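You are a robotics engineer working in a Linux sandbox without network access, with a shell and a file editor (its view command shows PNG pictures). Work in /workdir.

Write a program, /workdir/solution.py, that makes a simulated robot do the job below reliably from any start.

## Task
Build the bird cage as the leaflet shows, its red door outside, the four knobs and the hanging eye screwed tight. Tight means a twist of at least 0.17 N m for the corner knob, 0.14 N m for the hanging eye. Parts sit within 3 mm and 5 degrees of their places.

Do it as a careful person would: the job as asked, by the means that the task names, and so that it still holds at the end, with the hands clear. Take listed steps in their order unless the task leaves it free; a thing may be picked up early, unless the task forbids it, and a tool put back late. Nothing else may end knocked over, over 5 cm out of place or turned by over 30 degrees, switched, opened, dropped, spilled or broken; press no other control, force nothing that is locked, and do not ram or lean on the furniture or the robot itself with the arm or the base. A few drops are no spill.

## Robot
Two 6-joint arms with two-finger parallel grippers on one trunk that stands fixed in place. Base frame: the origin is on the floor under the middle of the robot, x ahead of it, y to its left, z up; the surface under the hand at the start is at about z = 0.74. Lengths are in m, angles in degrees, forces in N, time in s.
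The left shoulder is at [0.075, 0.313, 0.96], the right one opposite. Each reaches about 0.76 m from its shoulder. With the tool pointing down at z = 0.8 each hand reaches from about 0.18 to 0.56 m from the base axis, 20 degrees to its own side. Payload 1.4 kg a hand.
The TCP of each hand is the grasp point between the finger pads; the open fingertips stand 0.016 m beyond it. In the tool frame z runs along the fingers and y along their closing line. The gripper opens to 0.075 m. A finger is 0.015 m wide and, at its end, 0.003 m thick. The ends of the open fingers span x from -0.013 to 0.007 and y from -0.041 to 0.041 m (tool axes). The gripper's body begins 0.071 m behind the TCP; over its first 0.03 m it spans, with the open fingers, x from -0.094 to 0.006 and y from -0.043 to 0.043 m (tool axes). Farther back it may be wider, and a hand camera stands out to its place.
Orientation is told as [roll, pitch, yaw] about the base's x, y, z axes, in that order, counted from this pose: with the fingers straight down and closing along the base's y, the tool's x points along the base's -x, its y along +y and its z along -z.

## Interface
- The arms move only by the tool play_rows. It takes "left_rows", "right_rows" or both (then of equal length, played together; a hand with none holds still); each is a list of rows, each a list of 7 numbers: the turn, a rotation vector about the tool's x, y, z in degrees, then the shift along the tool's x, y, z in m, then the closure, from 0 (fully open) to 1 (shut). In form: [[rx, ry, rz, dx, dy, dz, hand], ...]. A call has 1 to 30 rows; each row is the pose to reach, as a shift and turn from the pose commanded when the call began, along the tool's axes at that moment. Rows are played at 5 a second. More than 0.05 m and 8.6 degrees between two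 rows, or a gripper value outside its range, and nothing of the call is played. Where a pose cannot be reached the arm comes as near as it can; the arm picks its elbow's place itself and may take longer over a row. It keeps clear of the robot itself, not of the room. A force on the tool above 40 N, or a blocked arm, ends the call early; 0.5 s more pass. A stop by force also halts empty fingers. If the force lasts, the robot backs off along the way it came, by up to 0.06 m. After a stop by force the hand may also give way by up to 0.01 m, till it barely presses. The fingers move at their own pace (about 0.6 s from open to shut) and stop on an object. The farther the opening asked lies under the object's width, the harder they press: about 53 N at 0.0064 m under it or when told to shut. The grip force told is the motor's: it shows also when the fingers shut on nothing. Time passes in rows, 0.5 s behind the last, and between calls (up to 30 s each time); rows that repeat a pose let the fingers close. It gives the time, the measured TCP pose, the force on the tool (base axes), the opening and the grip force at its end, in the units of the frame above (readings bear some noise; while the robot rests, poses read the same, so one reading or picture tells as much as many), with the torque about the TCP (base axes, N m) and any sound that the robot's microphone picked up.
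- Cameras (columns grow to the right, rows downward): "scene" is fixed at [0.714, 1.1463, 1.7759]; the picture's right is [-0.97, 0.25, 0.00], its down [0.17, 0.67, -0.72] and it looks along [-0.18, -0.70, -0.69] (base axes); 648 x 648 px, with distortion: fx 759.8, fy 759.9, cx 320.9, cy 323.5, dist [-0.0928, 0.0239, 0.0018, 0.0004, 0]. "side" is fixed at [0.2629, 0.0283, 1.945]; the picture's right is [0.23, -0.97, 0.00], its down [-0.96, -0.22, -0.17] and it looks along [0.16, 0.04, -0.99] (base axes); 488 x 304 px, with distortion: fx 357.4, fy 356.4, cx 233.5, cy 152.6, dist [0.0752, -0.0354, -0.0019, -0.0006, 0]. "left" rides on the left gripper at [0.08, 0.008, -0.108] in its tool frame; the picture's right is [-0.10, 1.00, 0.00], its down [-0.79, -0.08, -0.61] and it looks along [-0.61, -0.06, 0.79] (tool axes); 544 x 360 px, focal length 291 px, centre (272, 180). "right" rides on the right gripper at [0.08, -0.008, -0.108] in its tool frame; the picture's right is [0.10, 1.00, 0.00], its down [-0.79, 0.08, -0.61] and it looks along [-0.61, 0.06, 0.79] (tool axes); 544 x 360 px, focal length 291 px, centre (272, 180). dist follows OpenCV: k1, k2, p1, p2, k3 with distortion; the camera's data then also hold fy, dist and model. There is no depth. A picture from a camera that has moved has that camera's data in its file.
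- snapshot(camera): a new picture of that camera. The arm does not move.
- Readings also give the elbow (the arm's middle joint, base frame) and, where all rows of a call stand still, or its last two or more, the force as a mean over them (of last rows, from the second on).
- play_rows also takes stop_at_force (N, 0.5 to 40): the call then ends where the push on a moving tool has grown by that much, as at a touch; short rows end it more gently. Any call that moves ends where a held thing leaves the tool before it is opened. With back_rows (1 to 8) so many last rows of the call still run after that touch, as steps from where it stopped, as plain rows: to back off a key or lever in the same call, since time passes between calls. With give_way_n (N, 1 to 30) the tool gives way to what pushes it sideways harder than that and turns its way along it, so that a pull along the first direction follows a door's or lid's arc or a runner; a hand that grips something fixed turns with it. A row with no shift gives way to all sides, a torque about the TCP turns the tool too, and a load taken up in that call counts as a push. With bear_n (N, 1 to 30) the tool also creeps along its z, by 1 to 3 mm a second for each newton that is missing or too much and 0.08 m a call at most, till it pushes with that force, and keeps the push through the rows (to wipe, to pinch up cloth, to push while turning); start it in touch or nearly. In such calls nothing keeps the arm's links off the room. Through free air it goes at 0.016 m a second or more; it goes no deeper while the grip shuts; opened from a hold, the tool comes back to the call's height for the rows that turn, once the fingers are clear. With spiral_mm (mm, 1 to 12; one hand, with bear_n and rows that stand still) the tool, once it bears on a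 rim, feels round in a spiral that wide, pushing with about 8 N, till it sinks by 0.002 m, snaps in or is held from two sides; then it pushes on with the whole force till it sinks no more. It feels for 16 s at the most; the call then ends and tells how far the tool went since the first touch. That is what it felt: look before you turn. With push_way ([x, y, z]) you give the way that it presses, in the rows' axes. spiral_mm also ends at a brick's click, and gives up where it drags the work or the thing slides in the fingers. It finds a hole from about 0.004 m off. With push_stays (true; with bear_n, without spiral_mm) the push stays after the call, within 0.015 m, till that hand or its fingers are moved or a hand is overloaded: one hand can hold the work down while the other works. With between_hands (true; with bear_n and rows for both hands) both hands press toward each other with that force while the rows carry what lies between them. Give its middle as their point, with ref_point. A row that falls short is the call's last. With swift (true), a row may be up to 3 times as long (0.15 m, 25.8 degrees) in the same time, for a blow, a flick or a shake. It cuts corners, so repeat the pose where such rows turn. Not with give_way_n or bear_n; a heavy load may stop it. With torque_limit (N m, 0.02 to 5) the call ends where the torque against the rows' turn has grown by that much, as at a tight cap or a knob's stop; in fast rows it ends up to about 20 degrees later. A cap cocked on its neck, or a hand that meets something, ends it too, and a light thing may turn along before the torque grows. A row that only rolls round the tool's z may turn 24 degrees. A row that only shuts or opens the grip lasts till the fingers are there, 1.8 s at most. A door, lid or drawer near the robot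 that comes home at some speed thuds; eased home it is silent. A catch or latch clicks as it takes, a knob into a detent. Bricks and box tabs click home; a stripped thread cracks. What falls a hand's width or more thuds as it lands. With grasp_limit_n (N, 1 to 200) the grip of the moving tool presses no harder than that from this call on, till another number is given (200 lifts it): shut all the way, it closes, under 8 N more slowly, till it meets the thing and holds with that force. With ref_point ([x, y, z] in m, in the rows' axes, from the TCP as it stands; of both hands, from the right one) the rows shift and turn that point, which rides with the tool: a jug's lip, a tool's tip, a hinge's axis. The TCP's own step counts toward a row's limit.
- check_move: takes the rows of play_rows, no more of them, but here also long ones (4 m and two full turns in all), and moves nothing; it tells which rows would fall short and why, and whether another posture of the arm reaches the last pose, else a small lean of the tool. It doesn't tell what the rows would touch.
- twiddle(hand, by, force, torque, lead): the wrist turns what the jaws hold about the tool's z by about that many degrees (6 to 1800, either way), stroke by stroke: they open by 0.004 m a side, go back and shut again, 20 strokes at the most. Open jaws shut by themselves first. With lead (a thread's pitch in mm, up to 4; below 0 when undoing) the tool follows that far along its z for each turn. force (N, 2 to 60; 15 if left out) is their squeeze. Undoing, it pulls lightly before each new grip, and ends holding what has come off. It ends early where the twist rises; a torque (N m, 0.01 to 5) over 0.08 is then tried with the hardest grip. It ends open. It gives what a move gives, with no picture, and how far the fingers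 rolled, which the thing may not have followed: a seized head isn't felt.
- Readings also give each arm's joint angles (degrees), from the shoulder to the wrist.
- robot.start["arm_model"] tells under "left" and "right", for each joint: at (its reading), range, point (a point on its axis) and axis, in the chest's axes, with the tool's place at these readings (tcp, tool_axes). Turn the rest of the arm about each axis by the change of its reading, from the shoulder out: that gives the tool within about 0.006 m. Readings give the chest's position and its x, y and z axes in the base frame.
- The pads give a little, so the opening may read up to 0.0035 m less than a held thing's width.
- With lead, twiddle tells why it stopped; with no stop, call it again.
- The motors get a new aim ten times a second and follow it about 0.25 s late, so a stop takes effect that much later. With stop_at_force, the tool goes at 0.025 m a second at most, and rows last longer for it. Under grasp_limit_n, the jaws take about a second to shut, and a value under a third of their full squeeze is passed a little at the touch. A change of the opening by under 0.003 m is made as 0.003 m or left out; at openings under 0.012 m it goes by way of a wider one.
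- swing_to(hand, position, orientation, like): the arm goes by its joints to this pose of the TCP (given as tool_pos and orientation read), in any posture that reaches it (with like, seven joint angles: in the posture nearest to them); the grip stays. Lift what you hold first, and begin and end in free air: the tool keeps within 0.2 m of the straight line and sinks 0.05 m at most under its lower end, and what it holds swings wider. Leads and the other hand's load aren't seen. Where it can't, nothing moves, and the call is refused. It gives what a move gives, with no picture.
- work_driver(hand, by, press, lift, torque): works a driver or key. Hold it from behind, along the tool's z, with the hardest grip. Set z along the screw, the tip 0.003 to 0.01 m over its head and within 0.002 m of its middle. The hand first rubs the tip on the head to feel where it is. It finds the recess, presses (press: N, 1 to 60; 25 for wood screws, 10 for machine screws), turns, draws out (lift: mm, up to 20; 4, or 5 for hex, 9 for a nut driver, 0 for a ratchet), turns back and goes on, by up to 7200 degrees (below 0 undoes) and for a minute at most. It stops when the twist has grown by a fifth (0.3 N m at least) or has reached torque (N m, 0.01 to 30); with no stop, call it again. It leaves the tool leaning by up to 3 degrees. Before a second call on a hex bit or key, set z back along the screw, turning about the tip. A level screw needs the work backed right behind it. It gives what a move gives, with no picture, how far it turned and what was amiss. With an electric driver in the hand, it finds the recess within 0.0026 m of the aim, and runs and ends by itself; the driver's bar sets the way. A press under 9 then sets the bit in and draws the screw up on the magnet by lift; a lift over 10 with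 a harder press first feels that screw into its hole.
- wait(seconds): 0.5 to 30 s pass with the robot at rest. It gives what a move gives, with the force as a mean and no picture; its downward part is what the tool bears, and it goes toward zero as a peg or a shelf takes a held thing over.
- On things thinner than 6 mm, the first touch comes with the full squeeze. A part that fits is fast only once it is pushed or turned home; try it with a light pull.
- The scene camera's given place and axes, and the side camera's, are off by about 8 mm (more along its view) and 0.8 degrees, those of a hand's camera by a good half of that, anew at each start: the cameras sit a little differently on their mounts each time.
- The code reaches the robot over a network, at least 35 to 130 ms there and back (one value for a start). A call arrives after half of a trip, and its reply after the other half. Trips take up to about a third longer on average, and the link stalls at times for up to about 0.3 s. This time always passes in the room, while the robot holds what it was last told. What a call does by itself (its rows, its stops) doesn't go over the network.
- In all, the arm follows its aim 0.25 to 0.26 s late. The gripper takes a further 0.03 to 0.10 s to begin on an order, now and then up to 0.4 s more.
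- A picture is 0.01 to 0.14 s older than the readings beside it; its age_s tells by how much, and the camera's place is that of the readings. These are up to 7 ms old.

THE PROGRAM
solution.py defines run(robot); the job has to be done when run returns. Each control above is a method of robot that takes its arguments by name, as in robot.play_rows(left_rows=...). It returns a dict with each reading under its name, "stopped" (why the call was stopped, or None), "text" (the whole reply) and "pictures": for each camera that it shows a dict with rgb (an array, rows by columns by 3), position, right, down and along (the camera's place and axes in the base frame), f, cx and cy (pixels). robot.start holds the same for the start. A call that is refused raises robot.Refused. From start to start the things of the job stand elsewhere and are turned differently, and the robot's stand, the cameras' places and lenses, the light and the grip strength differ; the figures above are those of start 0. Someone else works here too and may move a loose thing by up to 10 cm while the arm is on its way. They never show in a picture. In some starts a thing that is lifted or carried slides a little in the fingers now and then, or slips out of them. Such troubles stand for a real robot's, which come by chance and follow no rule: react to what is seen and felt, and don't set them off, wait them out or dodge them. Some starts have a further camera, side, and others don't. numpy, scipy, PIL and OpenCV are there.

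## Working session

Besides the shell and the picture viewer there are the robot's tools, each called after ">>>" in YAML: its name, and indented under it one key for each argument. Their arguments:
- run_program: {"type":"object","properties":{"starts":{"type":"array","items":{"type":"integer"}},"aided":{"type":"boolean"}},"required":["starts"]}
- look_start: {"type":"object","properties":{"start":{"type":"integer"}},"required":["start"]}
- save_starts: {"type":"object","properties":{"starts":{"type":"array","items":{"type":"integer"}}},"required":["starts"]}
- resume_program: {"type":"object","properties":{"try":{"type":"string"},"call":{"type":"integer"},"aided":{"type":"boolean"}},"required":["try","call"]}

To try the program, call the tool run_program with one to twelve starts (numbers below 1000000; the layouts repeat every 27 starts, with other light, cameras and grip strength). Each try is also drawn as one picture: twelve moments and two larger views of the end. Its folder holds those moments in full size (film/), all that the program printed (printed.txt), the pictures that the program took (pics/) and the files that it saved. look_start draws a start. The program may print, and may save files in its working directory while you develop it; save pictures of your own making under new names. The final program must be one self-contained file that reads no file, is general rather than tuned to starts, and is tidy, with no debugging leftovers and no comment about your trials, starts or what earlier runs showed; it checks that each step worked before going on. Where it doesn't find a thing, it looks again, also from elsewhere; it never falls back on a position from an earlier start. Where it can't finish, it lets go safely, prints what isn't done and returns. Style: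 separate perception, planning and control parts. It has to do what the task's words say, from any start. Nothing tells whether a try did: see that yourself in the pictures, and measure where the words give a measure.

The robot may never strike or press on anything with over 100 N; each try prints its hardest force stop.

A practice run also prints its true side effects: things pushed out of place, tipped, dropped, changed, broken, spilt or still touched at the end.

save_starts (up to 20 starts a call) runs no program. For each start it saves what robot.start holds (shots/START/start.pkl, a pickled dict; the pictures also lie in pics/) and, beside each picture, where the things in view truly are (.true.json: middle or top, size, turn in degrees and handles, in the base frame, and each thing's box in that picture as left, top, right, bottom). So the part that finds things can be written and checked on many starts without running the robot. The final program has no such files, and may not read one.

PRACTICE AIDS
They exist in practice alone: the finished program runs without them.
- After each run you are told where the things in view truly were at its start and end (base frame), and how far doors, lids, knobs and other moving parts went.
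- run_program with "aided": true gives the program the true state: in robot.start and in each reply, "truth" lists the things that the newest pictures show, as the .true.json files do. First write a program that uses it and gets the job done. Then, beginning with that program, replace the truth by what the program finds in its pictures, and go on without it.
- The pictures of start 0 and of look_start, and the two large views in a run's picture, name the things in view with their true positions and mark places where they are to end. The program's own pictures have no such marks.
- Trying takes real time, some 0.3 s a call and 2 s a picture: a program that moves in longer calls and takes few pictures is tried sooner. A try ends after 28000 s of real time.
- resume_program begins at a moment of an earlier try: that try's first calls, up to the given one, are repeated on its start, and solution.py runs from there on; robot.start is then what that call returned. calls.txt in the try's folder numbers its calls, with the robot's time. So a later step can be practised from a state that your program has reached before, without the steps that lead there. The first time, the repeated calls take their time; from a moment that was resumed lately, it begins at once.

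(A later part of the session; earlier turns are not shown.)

View /workdir/tmp/a.png

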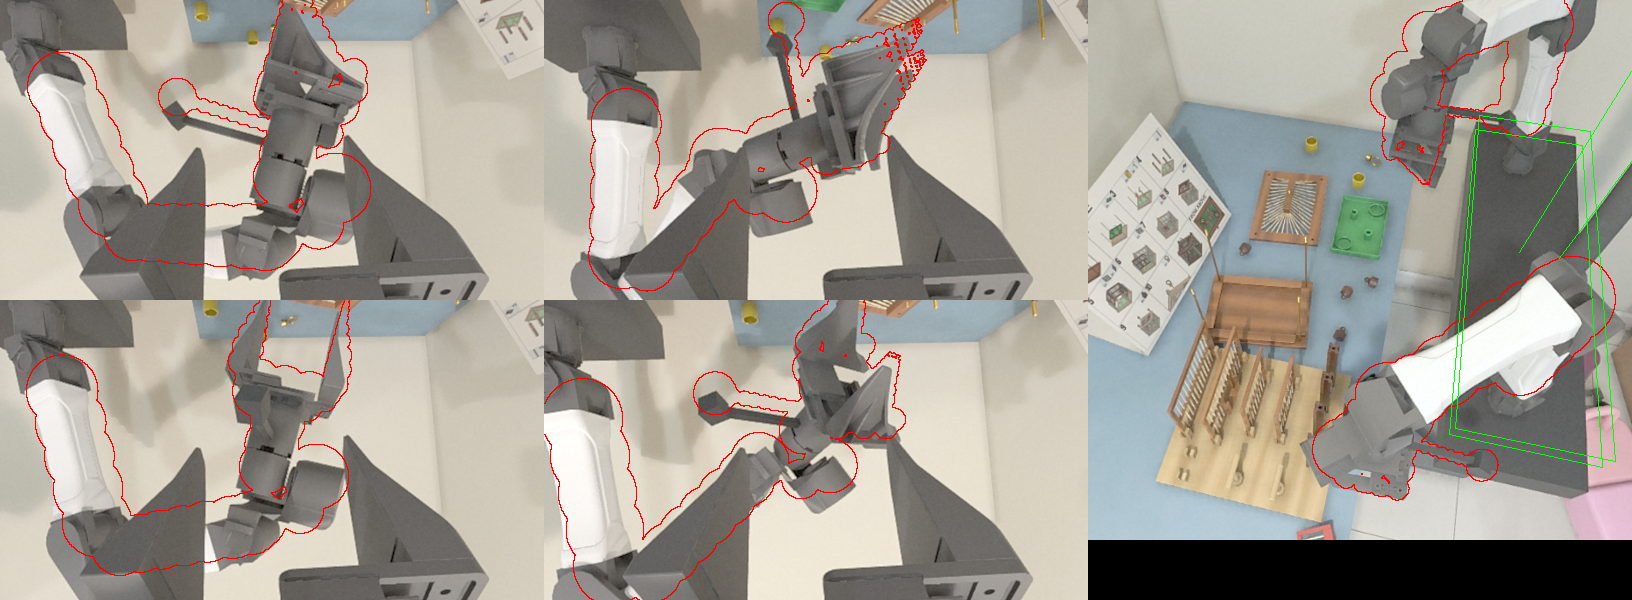

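```bash
cd /workdir; ls -la . src dev dev/tmp runs; cat src/a_geom.py src/b_shape.py
```

```text
.:
total 48
drwxr-xr-x  9 agent agent 4096 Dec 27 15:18 .
drwxr-xr-x 22 root  root  4096 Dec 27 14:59 ..
drwxr-xr-x  2 agent agent 4096 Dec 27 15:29 dev
drwxr-xr-x  2 agent agent 4096 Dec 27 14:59 pics
drwxr-xr-x  6 agent agent 4096 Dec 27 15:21 runs
drwxr-xr-x 42 agent agent 4096 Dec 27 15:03 shots
-rw-r--r--  1 agent agent 6437 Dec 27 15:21 solution.py
drwxr-xr-x  2 agent agent 4096 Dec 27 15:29 src
drwxr-xr-x  3 agent agent 4096 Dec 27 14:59 start0
drwxr-xr-x  2 agent agent 4096 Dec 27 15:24 tmp

dev:
total 72
drwxr-xr-x 2 agent agent 4096 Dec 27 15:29 .
drwxr-xr-x 9 agent agent 4096 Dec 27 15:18 ..
-rw-r--r-- 1 agent agent 3255 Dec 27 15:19 ba.py
-rw-r--r-- 1 agent agent 3611 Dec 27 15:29 cal.py
-rw-r--r-- 1 agent agent  678 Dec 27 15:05 e1.py
-rw-r--r-- 1 agent agent 1227 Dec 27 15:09 e2.py
-rw-r--r-- 1 agent agent 1785 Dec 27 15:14 e3.py
-rw-r--r-- 1 agent agent 1442 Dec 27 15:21 e4.py
-rw-r--r-- 1 agent agent 4995 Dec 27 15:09 explib.py
-rw-r--r-- 1 agent agent 1294 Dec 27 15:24 fing.py
-rw-r--r-- 1 agent agent 3560 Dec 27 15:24 fing2.py
-rw-r--r-- 1 agent agent  819 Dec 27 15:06 kin0.py
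-rw-r--r-- 1 agent agent 4760 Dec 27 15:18 kit0.py
-rw-r--r-- 1 agent agent  786 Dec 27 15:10 mont.py
-rw-r--r-- 1 agent agent 1558 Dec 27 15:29 t.py
-rw-r--r-- 1 agent agent  827 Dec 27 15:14 tmp_find.py

runs:
total 24
drwxr-xr-x 6 agent agent 4096 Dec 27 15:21 .
drwxr-xr-x 9 agent agent 4096 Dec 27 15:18 ..
drwxr-xr-x 4 agent agent 4096 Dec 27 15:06 003_start0
drwxr-xr-x 4 agent agent 4096 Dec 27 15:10 004_start8
drwxr-xr-x 4 agent agent 4096 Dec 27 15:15 005_start19
drwxr-xr-x 4 agent agent 4096 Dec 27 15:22 006_start6

src:
total 40
drwxr-xr-x 2 agent agent  4096 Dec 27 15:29 .
drwxr-xr-x 9 agent agent  4096 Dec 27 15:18 ..
-rw-r--r-- 1 agent agent  3051 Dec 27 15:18 a_geom.py
-rw-r--r-- 1 agent agent  4693 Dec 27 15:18 b_shape.py
-rw-r--r-- 1 agent agent  6377 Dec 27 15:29 c_arm.py
-rw-r--r-- 1 agent agent 11875 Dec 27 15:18 d_see.py
"""Builds the bird cage with two arms.

Parts of the program: geometry (frames, the kit's shapes, the arms), perception (edge fitting of
those shapes in pictures), planning (reach and clearance), control (moves and visual servoing)
and the job's steps.  Lengths are in m; angles are in radians unless a name says otherwise.
"""
import itertools
import math

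import cv2
import numpy as np
from scipy import ndimage, optimize
from scipy.spatial.transform import Rotation

# ---------------------------------------------------------------------------- geometry: frames

MM = 0.001
DEG = math.pi / 180
TABLE_Z = 0.74
EX, EY, EZ = np.eye(3)
HANDS = ("left", "right")


def unit(v):
    return np.asarray(v, float) / (np.linalg.norm(v) + 1e-12)


def rot_x(a):
    c, s = math.cos(a), math.sin(a)
    return np.array([[1, 0, 0], [0, c, -s], [0, s, c]])


def rot_y(a):
    c, s = math.cos(a), math.sin(a)
    return np.array([[c, 0, s], [0, 1, 0], [-s, 0, c]])


def rot_z(a):
    c, s = math.cos(a), math.sin(a)
    return np.array([[c, -s, 0], [s, c, 0], [0, 0, 1]])


def skew(v):
    return np.array([[0, -v[2], v[1]], [v[2], 0, -v[0]], [-v[1], v[0], 0]])


def rot(vector):
    return cv2.Rodrigues(np.asarray(vector, float).reshape(3, 1))[0]


def rotvec(R):
    w = 0.5 * np.array([R[2, 1] - R[1, 2], R[0, 2] - R[2, 0], R[1, 0] - R[0, 1]])
    s, c = math.sqrt(w @ w), 0.5 * (R[0, 0] + R[1, 1] + R[2, 2] - 1)
    if s < 1e-4:
        return w if c > 0 else Rotation.from_matrix(R).as_rotvec()
    return w * (math.atan2(s, c) / s)


def pose(p=(0, 0, 0), R=None):
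    T = np.eye(4)
    T[:3, 3] = p
    if R is not None:
        T[:3, :3] = R
    return T


def flat_pose(x, y, yaw, z=TABLE_Z):
    return pose((x, y, z), rot_z(yaw))


def inv(T):
    return pose(-T[:3, :3].T @ T[:3, 3], T[:3, :3].T)


def apply(T, points):
    return np.asarray(points, float) @ T[:3, :3].T + T[:3, 3]


def shifted(T, offset):
    """The pose moved by an offset given in the outer frame."""
    return pose(T[:3, 3] + offset, T[:3, :3])


def turned(T, R, about):
    """The pose turned by R about a point, both given in the outer frame."""
    return pose(about + R @ (T[:3, 3] - about), R @ T[:3, :3])


def nudge(T, d):
    """The pose changed by d: a shift and a turn about its own origin, in the outer frame."""
    return pose(T[:3, 3] + d[:3], rot(d[3:]) @ T[:3, :3])


def gap(T, U):
    """The d for which nudge(U, d) is T."""
    return np.concatenate([T[:3, 3] - U[:3, 3], rotvec(T[:3, :3] @ U[:3, :3].T)])


def yaw_of(T):
    return math.atan2(T[1, 0], T[0, 0])


def tilt_of(T):
    return math.acos(np.clip(T[2, 2], -1, 1))


def wrap(a, period=2 * math.pi):
    return (a + period / 2) % period - period / 2


def align(a, b):
    """The least turn that takes direction a to direction b."""
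    a, b = unit(a), unit(b)
    axis = np.cross(a, b)
    s = np.linalg.norm(axis)
    if s < 1e-9:
        return np.eye(3) if a @ b > 0 else rot(math.pi * unit(np.cross(a, EX if abs(a[0]) < 0.9 else EY)))
    return rot(axis / s * math.atan2(s, a @ b))


# ---------------------------------------------------------------------------- geometry: shapes

BOX, TUBE, BALL = 0, 1, 2
UNKNOWN, TABLE, WOOD, DARK, PINE, CANE, BRASS, GREEN, YELLOW, RED, BLACK, PAPER, HOLE = range(13)
CORNERS = np.array(list(itertools.product((-1.0, 1.0), repeat=3)))


class Shape:
    """A rigid thing made of boxes, tubes and balls, given in mm, with the edges that a camera sees."""

    def __init__(self):
        self.solids, self.lines, self.rounds = [], [], []

    def box(self, x, y, z, material, R=None, edges=True):
        lo, hi = np.sort(np.array([x, y, z], float) * MM, axis=1).T
        R = np.eye(3) if R is None else R
        centre, half = R @ (lo + hi) / 2, (hi - lo) / 2
        for axis, s, t in itertools.product(range(3) if edges else (), (-1, 1), (-1, 1)):
            n1, n2 = s * R[:, (axis + 1) % 3], t * R[:, (axis + 2) % 3]
            mid = centre + n1 * half[(axis + 1) % 3] + n2 * half[(axis + 2) % 3]
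            run = R[:, axis] * half[axis]
            self.lines.append((mid - run, mid + run, n1, n2, len(self.solids)))
        self.solids.append((BOX, R, centre, half, 0.0, material))
        return self

    def tube(self, a, b, radius, material, bore=0.0, rims=True, edges=True):
        a, b = np.array(a, float) * MM, np.array(b, float) * MM
        radius, bore, R = radius * MM, bore * MM, align(EZ, b - a)
        count = 12 if radius < 0.007 else 24
        circles = [(radius, 1)] + ([(bore, -1)] if bore else [])
        for (end, up), (r, out) in itertools.product(((a, -1), (b, 1)) if rims and edges else (), circles):
            for angle in np.arange(count) * 2 * math.pi / count:
                radial = R @ (math.cos(angle), math.sin(angle), 0)
                run = np.cross(R[:, 2], radial) * r * math.pi / count
                mid = end + radial * r * (1 - (math.pi / count) ** 2 / 6)
                self.lines.append((mid - run, mid + run, up * R[:, 2], out * radial, len(self.solids)))
        if edges:
            self.rounds.append(len(self.solids))
        half = np.array([radius, radius, np.linalg.norm(b - a) / 2])
        self.solids.append((TUBE, R, (a + b) / 2, half, bore, material))
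        return self

    def ball(self, centre, radius, material):
        self.rounds.append(len(self.solids))
        self.solids.append((BALL, np.eye(3), np.array(centre, float) * MM, np.full(3, radius * MM), 0.0, material))
        return self

    def done(self):
        self.kind, self.R, self.centre, self.half, self.bore, self.material = map(np.array, zip(*self.solids))
        self.corners = self.centre[:, None] + np.einsum("nij,nkj->nki", self.R, CORNERS * self.half[:, None])
        self.lo, self.hi = self.corners.min((0, 1)), self.corners.max((0, 1))
        lines = [np.array(column) for column in zip(*self.lines)] or [np.zeros((0, 3))] * 4 + [np.zeros(0, int)]
        self.line_a, self.line_b, self.line_n1, self.line_n2, self.line_solid = lines
        rounds = np.array(self.rounds, int)
        self.tubes, self.balls = rounds[self.kind[rounds] == TUBE], rounds[self.kind[rounds] == BALL]
        return self

    def outline(self, eye):
        """Edges and outlines seen from a point: their ends, solids and whether they face that point."""
        view = eye - (self.line_a + self.line_b) / 2
        facing = ((view * self.line_n1).sum(1) > 0) | ((view * self.line_n2).sum(1) > 0)
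        A, B, solid = [self.line_a], [self.line_b], [self.line_solid]
        if len(self.tubes):
            axis, centre, half = self.R[self.tubes, :, 2], self.centre[self.tubes], self.half[self.tubes]
            out = eye - centre
            out -= axis * (out * axis).sum(1, keepdims=True)
            distance = np.linalg.norm(out, axis=1, keepdims=True) + 1e-9
            cos = np.minimum(half[:, :1] / distance, 1)
            for side in (-1, 1):
                mid = centre + half[:, :1] * (cos * out + side * np.sqrt(1 - cos ** 2) * np.cross(axis, out)) / distance
                A.append(mid - axis * half[:, 2:])
                B.append(mid + axis * half[:, 2:])
                solid.append(self.tubes)
        for i in self.balls:
            R, angles = align(EZ, eye - self.centre[i]), np.arange(12) * math.pi / 6
            radial = np.outer(np.cos(angles), R[:, 0]) + np.outer(np.sin(angles), R[:, 1])
            mid, run = self.centre[i] + radial * self.half[i, 0], np.cross(R[:, 2], radial) * self.half[i, 0] / 4
            A.append(mid - run)
            B.append(mid + run)
            solid.append(np.full(12, i))
        solid = np.concatenate(solid)
        return np.vstack(A), np.vstack(B), solid, np.concatenate([facing, np.ones(len(solid) - len(facing), bool)])
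ls: cannot access 'dev/tmp': No such file or directory
```

```bash
cd /workdir; cat src/c_arm.py src/d_see.py
```

```text
# ---------------------------------------------------------------------------- geometry: the arms

LIMITS = np.array([[-148, 173], [-88, 118], [2, 175], [-88, 88], [2, 178], [-118, 118]]) * DEG
UPPER_ARM, FOREARM, WRIST_LINK = 0.264, np.array([-0.06, 0, 0.245]), 0.0741
WRIST_TO_TCP = np.array([0.044, 0, 0.1663])
TOOL_DOWN = np.diag([-1.0, 1.0, -1.0])
FULL_OPENING = 0.075
# A finger's profile in mm: z, x of the straight edge, x of the flared edge, thickness, pad's setback.
FINGER = np.array([
    (13.8, 6.6, -5.4, 2.5, 0.2), (10.8, 6.5, -7.7, 3.3, 0.15), (5.8, 6.4, -12.4, 4.2, 0.15), (-2.2, 6.4, -19.8, 5.65, 0.35),
    (-12.2, 6.5, -28.2, 7.4, 0.9), (-22.2, 6.7, -37.1, 11.4, 1.5), (-32.2, 6.7, -44.8, 15.55, 1.8),
    (-44.2, 6.8, -53.5, 20.6, 1.9), (-56.0, 6.8, -88.0, 24.0, 1.9)])


def tool_axes(pitch, yaw, roll=0.0):
    """The tool leaning by pitch from straight down toward the heading yaw, rolled about its fingers."""
    return rot_z(yaw) @ rot_y(-pitch) @ TOOL_DOWN @ rot_z(roll)


def turns(axis, angles):
    """Rotation matrices about a coordinate axis, one for each angle."""
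    R, i, j = np.zeros((len(angles), 3, 3)), (axis + 1) % 3, (axis + 2) % 3
    R[:, axis, axis], R[:, i, i], R[:, j, j] = 1, np.cos(angles), np.cos(angles)
    R[:, j, i], R[:, i, j] = np.sin(angles), -np.sin(angles)
    return R


def chain(a, b, radius, count):
    return [(*p, radius) for p in np.linspace(a, b, count)]


class Kinematics:
    """One arm's joints, and its links as balls."""

    def __init__(self, hand):
        self.side = 1 if hand == "left" else -1
        self.shoulder = np.array([0.06, 0.3 * self.side, 0.96])
        self.mount = pose((0.0797, 0.0077 * self.side, -0.1085), Rotation.from_matrix([
            (-0.0975 * self.side, -0.787, -0.6092), (0.9952, -0.077 * self.side, -0.0597 * self.side),
            (0, -0.6121, 0.7907)]).as_matrix())
        body = [(x, y, -84, 20) for x in (-77, -44, -11) for y in (-27, 0, 27)] + [(-44, 0, z, 31) for z in (-118, -145, -172)]
        body += [(-82, 0, -110, 16), (88, 8 * self.side, -118, 19)] + chain((-8, 0, -121), (70, 7 * self.side, -119), 7, 8)
        links = [(1, chain((0, 0, 60), (0, 0, 264), 47, 5)), (2, chain((-45, 0, 30), (-60, 0, 215), 38, 6)),
                 (3, [(0, -12, 0, 36), (0, 12, 0, 36), (-52, 0, 30, 26), (-60, 0, 72, 36)]), (6, body)]
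        self.link = np.concatenate([np.full(len(balls), link) for link, balls in links])
        self.balls = np.vstack([balls for _, balls in links]) * MM
        finger = []
        for z in (12.8, 9.5, 5.8, 1.5, -4, -11, -20, -31, -44, -57):
            front, back, thick = (np.interp(-z, -FINGER[:, 0], FINGER[:, k]) for k in (1, 2, 3))
            count = int((front - back) / max(thick, 5)) + 1
            finger += chain((front - thick / 2, thick / 2, z), (back + thick / 2, thick / 2, z), thick / 2, count)
        self.finger = np.array(finger + [(-6, 12, -72, 13), (-44, 12, -72, 13), (-80, 12, -72, 13)]) * MM

    def frames(self, q):
        """For rows of joint angles, the axes and origins of the six links and the tool."""
        q = np.atleast_2d(q)
        R = [turns(2, -self.side * q[:, 0])]
        p = [np.tile(self.shoulder, (len(q), 1))]
        for k, offset in ((1, (0.02, 0, 0)), (2, (0, 0, UPPER_ARM)), (3, FOREARM)):
            p.append(p[-1] + R[-1] @ offset)
            R.append(R[-1] @ turns(1, q[:, k]))
        p += [p[-1] + R[-1][:, :, 2] * WRIST_LINK] * 2
        R.append(R[-1] @ turns(0, -self.side * q[:, 4]))
        R.append(R[-1] @ turns(1, q[:, 5]))
        R.append(R[-1] @ rot_x(self.side * math.pi / 2))
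        p.append(p[-1] + R[-1] @ WRIST_TO_TCP)
        return np.stack(R, 1), np.stack(p, 1)

    def forward(self, q):
        R, p = self.frames(q)
        return pose(p[0, 6], R[0, 6])

    def jacobian(self, q):
        """The tool's shift and turn for each joint's turn."""
        R, p = (a[0] for a in self.frames(q))
        axes = np.array([-self.side * EZ, R[1, :, 1], R[2, :, 1], R[3, :, 1], -self.side * R[4, :, 0], R[5, :, 1]])
        return np.vstack([np.cross(axes, p[6] - p[:6]).T, axes.T])

    def inverse(self, T):
        """Joint angles for a pose of the tool or a stack of them; nan where the arm is too short."""
        stack = T.reshape(-1, 4, 4)
        wrist = stack[:, :3, 3] - stack[:, :3, :3] @ WRIST_TO_TCP - self.shoulder
        heading = np.arctan2(wrist[:, 1], wrist[:, 0])
        R = turns(2, -heading) @ stack[:, :3, :3]
        sway = np.arccos(np.clip(-self.side * R[:, 1, 2], -1, 1))
        lean = wrap(np.arctan2(R[:, 0, 2], R[:, 2, 2]) - 2.2) + 2.2
        rest = turns(0, self.side * sway) @ turns(1, -lean) @ R @ rot_x(-self.side * math.pi / 2)
        out = np.hypot(wrist[:, 0], wrist[:, 1]) - 0.02 - WRIST_LINK * np.sin(lean)
        up, fore = wrist[:, 2] - WRIST_LINK * np.cos(lean), np.linalg.norm(FOREARM)
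        cos = (out ** 2 + up ** 2 - UPPER_ARM ** 2 - fore ** 2) / (2 * UPPER_ARM * fore)
        bend = np.where(np.abs(cos) <= 1, np.arccos(np.clip(cos, -1, 1)), np.nan)
        shoulder = np.arctan2(out, up) - np.arctan2(fore * np.sin(bend), UPPER_ARM + fore * np.cos(bend))
        elbow = bend + math.atan2(-FOREARM[0], FOREARM[2])
        q = np.stack([-self.side * heading, shoulder, elbow, lean - shoulder - elbow, sway,
                      np.arctan2(rest[:, 0, 2], rest[:, 0, 0])], 1)
        return q if T.ndim == 3 else q[0]

    def fingers(self, opening):
        one = self.finger + (0, opening / 2, 0, 0)
        return np.vstack([one, one * (1, -1, 1, 1)])

    def body(self, q, opening, extra=np.zeros((0, 4))):
        """The centres and radii of the balls of the links, the fingers and extra balls on the tool."""
        R, p = self.frames(q)
        balls = np.vstack([self.balls, self.fingers(opening), extra])
        link = np.concatenate([self.link, np.full(len(balls) - len(self.link), 6)])
        centres = np.empty((len(R), len(balls), 3))
        for k in (1, 2, 3, 6):
            centres[:, link == k] = balls[link == k, :3] @ R[:, k].transpose(0, 2, 1) + p[:, k, None]
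        return centres, balls[:, 3]


def joint_room(q):
    """How far joint angles are from their stops and from a stretched elbow; negative when out of reach."""
    room = np.minimum(q - LIMITS[:, 0], LIMITS[:, 1] - q).min(-1)
    return np.nan_to_num(np.minimum(room, (q[..., 2] - 22 * DEG) / 2), nan=-1.0)


# ---------------------------------------------------------------------------- perception: edges

COLOURS = np.array([
    (120, 110, 100), (105, 135, 160), (135, 72, 40), (66, 40, 35), (195, 150, 85), (195, 165, 115), (140, 105, 30),
    (40, 115, 45), (170, 140, 30), (170, 42, 38), (42, 40, 38), (195, 185, 165), (25, 15, 12)], float)


def tone(rgb):
    """Log brightness and two log colour ratios: light and colour cast only add to these."""
    logs = np.log(rgb + 12.0)
    return np.stack([logs @ (0.3, 0.5, 0.2), logs[..., 0] - logs[..., 1], logs[..., 2] - logs[..., 1]], -1)


TONES = tone(COLOURS)


class Picture:
    """A picture free of distortion, with the place that the robot gives for its camera."""

    def __init__(self, data):
        self.f, self.centre = float(data["f"]), np.array([data["cx"], data["cy"]], float) - 0.5
        self.rgb = np.asarray(data["rgb"])
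        self.height, self.width = self.rgb.shape[:2]
        self.free = np.ones((self.height, self.width), np.uint8)
        if data.get("dist") is not None:
            K = np.array([[self.f, 0, self.centre[0]], [0, self.f, self.centre[1]], [0, 0, 1]])
            given = K.copy()
            given[1, 1] = data.get("fy", self.f)
            maps = cv2.initUndistortRectifyMap(given, np.array(data["dist"], float), None, K,
                                               (self.width, self.height), cv2.CV_32FC1)
            self.rgb = cv2.remap(self.rgb, *maps, cv2.INTER_CUBIC)
            self.free = cv2.remap(self.free, *maps, cv2.INTER_NEAREST)
        self.free = cv2.erode(self.free, np.ones((5, 5), np.uint8), borderValue=0)
        self.smooth = cv2.GaussianBlur(self.rgb.astype(np.float32), (0, 0), 0.6)
        axes = np.array([data["right"], data["down"], data["along"]], float).T
        self.given = pose(data["position"], Rotation.from_matrix(axes).as_matrix())

    def project(self, points):
        """Pixels of points given in the camera's frame."""
        return points[..., :2] / np.maximum(points[..., 2:], 1e-3) * self.f + self.centre

    def rays(self, pixels):
        flat = (np.asarray(pixels, float) - self.centre) / self.f
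        return np.concatenate([flat, np.ones_like(flat[..., :1])], -1)

    def shows(self, pixels):
        u, v = np.round(pixels).astype(int).T
        inside = (u >= 0) & (v >= 0) & (u < self.width) & (v < self.height)
        return inside & (self.free[v * inside, u * inside] > 0)


class Tracer:
    """Casts a picture's rays at shapes whose poses are given in the camera's frame."""

    def __init__(self, picture, placed):
        self.picture = picture
        self.owner = np.concatenate([np.full(len(s.kind), i) for i, (s, _) in enumerate(placed)])
        self.first = np.cumsum([0] + [len(s.kind) for s, _ in placed])
        self.R = np.concatenate([T[:3, :3] @ s.R for s, T in placed])
        self.origin = -np.einsum("nji,nj->ni", self.R, np.vstack([apply(T, s.centre) for s, T in placed]))
        self.kind, self.half, self.bore, self.material = (
            np.concatenate([getattr(s, name) for s, _ in placed]) for name in ("kind", "half", "bore", "material"))
        corners = np.concatenate([apply(T, s.corners) for s, T in placed])
        pixels = picture.project(corners)
        self.lo, self.hi = pixels.min(1), pixels.max(1)
        size = np.array([picture.width, picture.height])
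        self.live = np.flatnonzero((corners[..., 2].max(1) > 0) & (self.hi > 0).all(1) & (self.lo < size).all(1))

    def cast(self, pixels):
        """For each pixel the solid that is hit (-1 for none), its depth and the normal there."""
        lo, hi, u, v = self.lo[self.live], self.hi[self.live], pixels[:, :1], pixels[:, 1:]
        ray, j = np.nonzero((u >= lo[:, 0]) & (u <= hi[:, 0]) & (v >= lo[:, 1]) & (v <= hi[:, 1]))
        j = self.live[j]
        o, half, kind = self.origin[j], self.half[j], self.kind[j]
        d = np.einsum("nji,nj->ni", self.R[j], self.picture.rays(pixels)[ray]) + 1e-12
        enter, leave = (-np.sign(d) * half - o) / d, (np.sign(d) * half - o) / d
        near, far = enter.max(1), leave.min(1)
        keep = np.flatnonzero((near < far) & (near > 0))
        ray, j, o, d, half, kind, near, far = (a[keep] for a in (ray, j, o, d, half, kind, near, far))
        face = enter[keep].argmax(1)
        normal = np.eye(3)[face] * -np.sign(d)
        k = np.flatnonzero(kind != BOX)
        flat = np.where((kind[k] == TUBE)[:, None], (1.0, 1.0, 0.0), 1.0)
        of, df = o[k] * flat, d[k] * flat
        a, b, c = (df * df).sum(1), (of * df).sum(1), (of * of).sum(1)
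        outer, inner = b * b - a * (c - half[k, 0] ** 2), b * b - a * (c - self.bore[j[k]] ** 2)
        t_in, t_out = (-b - np.sqrt(np.abs(outer))) / a, (-b + np.sqrt(np.abs(outer))) / a
        t = np.maximum(near[k], t_in)
        hollow = (inner > 0) & (np.abs(t + b / a) < np.sqrt(np.abs(inner)) / a)
        t = np.where(hollow, (-b + np.sqrt(np.abs(inner))) / a, t)
        curved, radial = t > near[k], (of + t[:, None] * df) * np.where(hollow, -1, 1)[:, None]
        normal[k[curved]] = radial[curved] / np.linalg.norm(radial[curved], axis=1, keepdims=True)
        near[k] = np.where((outer > 0) & (t < np.minimum(far[k], t_out)), t, np.inf)
        order = np.argsort(-near)
        order = order[np.isfinite(near[order])]
        best = np.full(len(pixels), -1)
        best[ray[order]] = order
        hit = best >= 0
        solid, depth, normals = np.full(len(pixels), -1), np.full(len(pixels), 9.0), np.zeros((len(pixels), 3))
        solid[hit], depth[hit] = j[best[hit]], near[best[hit]]
        normals[hit] = np.einsum("nij,nj->ni", self.R[solid[hit]], normal[best[hit]])
        return solid, depth, normals


class Marks:
    """Points on the visible edges of placed shapes, with the steps of tone expected across them."""

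    def __init__(self, picture, placed, spacings):
        self.picture, columns = picture, []
        for i, ((shape, T), spacing) in enumerate(zip(placed, spacings)):
            if spacing:
                columns.append(self.spread(i, shape, T, spacing))
        self.body, self.line, self.share, self.solid, self.local, self.point, run = map(np.concatenate, zip(*columns))
        self.pixel = picture.project(self.point)
        along = picture.project(self.point + 1e-3 * run) - self.pixel
        along /= np.linalg.norm(along, axis=1, keepdims=True) + 1e-12
        self.normal = along[:, ::-1] * (1, -1)
        self.keep(picture.shows(self.pixel))
        self.sort_out(Tracer(picture, placed))

    def spread(self, index, shape, T, spacing):
        A, B, solid, facing = shape.outline(inv(T)[:3, 3])
        a, b = apply(T, A), apply(T, B)
        f, w, h = self.picture.f, self.picture.width * 0.52, self.picture.height * 0.52
        start, end = np.zeros(len(A)), np.ones(len(A))
        for plane, least in (((0, 0, 1), 0.02), ((f, 0, w), 0), ((-f, 0, w), 0), ((0, f, h), 0), ((0, -f, h), 0)):
            da, db = a @ plane - least, b @ plane - least
            cut = da / (da - db + 1e-12)
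            start, end = np.where(da < 0, np.maximum(start, cut), start), np.where(db < 0, np.minimum(end, cut), end)
            facing = facing & ((da > 0) | (db > 0))
        ends = [self.picture.project(a + (b - a) * s[:, None]) for s in (start, end)]
        length = np.linalg.norm(ends[1] - ends[0], axis=1) * (facing & (end > start))
        count = (length / spacing + np.arange(len(A)) * 0.618 % 1).astype(int)
        line = np.repeat(np.arange(len(A)), count)
        share = (np.arange(len(line)) - np.repeat(np.cumsum(count) - count, count) + 0.5) / count[line]
        share = start[line] + share * (end - start)[line]
        local = A[line] + (B - A)[line] * share[:, None]
        return np.full(len(line), index), line, share, solid[line], local, apply(T, local), (b - a)[line]

    def keep(self, chosen):
        for name, value in list(vars(self).items()):
            if isinstance(value, np.ndarray):
                setattr(self, name, value[chosen])

    def sort_out(self, tracer):
        """Drops marks that are hidden or lie on no real edge."""
        n = len(self.pixel)
        reach = np.clip(0.0009 * self.picture.f / self.point[:, 2:], 0.35, 1.0)
        solid, depth, normal = tracer.cast(np.vstack([self.pixel - reach * self.normal, self.pixel + reach * self.normal]))
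        material = np.where(solid >= 0, tracer.material[solid], UNKNOWN).reshape(2, n)
        own = solid.reshape(2, n) == tracer.first[self.body] + self.solid
        behind = depth.reshape(2, n) - self.point[:, 2]
        slack = 0.0015 + 3 * reach[:, 0] * self.point[:, 2] / self.picture.f
        visible = own.any(0) & (own | (behind > -slack)).all(0)
        crease = (normal[:n] * normal[n:]).sum(1) < 0.7
        apart = (~own & (behind > 0.004)).any(0)
        self.sides = material.T
        self.keep(visible & (crease | apart | (material[0] != material[1])))

    def search(self, reach, count=4):
        """Along each mark's normal, the offsets of the likeliest edges and how well each fits."""
        step = 0.5 if reach <= 6 else 1.0
        margin = int(round(2 / step))
        offsets = np.arange(-int(reach / step) - margin, int(reach / step) + margin + 1) * step
        grid = self.pixel[:, None] + offsets[:, None] * self.normal[:, None]
        side = self.normal[:, None, ::-1] * (1.2, -1.2)
        strips = [cv2.remap(self.picture.smooth, (grid + k * side).astype(np.float32), None, cv2.INTER_LINEAR,
                            borderMode=cv2.BORDER_REPLICATE) for k in (-1, 0, 1)]
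        profile, lag = sum(strips) / 3, int(round(1 / step))
        slope = np.zeros(profile.shape[:2])
        slope[:, lag:-lag] = np.linalg.norm(profile[:, 2 * lag:] - profile[:, :-2 * lag], axis=2)
        inner = slope[:, margin:-margin]
        before, after = slope[:, margin - 1:-margin - 1], slope[:, margin + 1:-margin + 1]
        row, col = np.nonzero((inner > before) & (inner >= after) & (inner > 6))
        top, before, after = inner[row, col], before[row, col], after[row, col]
        offset = offsets[col + margin] + step * 0.5 * (before - after) / (before + after - 2 * top)
        first, second = profile[row, col], profile[row, col + 2 * margin]
        contrast = top / (np.linalg.norm(first + second, axis=1) / 2 + 60)
        aslant = np.linalg.norm(strips[2][row, col + margin] - strips[0][row, col + margin], axis=1) / (1.2 * top)
        fit = np.tanh(contrast / 0.15) * np.exp(-(aslant / 0.6) ** 2) * self.agreement(row, tone(second) - tone(first))
        fit *= self.picture.shows(grid[row, col + margin])
        order = np.lexsort((-fit, row))
        rank = np.arange(len(row)) - np.searchsorted(row[order], row[order])
        order, rank = order[rank < count], rank[rank < count]
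        self.offsets, self.fits = np.zeros((2, len(self.pixel), count))
        self.offsets[row[order], rank], self.fits[row[order], rank] = offset[order], fit[order]

    def agreement(self, row, seen):
        """How well seen steps of tone agree with those between the materials on a mark's two sides."""
        sides = self.sides[row]
        scale = np.array([0.45, 0.12, 0.12])
        expected, seen = (TONES[sides[:, 1]] - TONES[sides[:, 0]]) / scale, seen / scale
        size = (expected ** 2).sum(1)
        share = np.clip((seen * expected).sum(1) / (size + 1e-9), 0.4, 1.4)
        miss = ((seen - share[:, None] * expected) ** 2).sum(1) / (1.5 + 0.06 * size)
        fit = np.exp(-0.5 * miss) * np.where(sides[:, 0] == sides[:, 1], 0.6, 1.0)
        return np.where((sides == UNKNOWN).any(1), 0.5, fit)

    def slopes(self):
        """How fast each mark moves along its normal, in pixels, as its point moves in the camera's frame."""
        x, y, z = self.point.T
        nu, nv = self.normal.T
        return np.stack([nu, nv, -(nu * x + nv * y) / z], 1) * (self.picture.f / z)[:, None]
```

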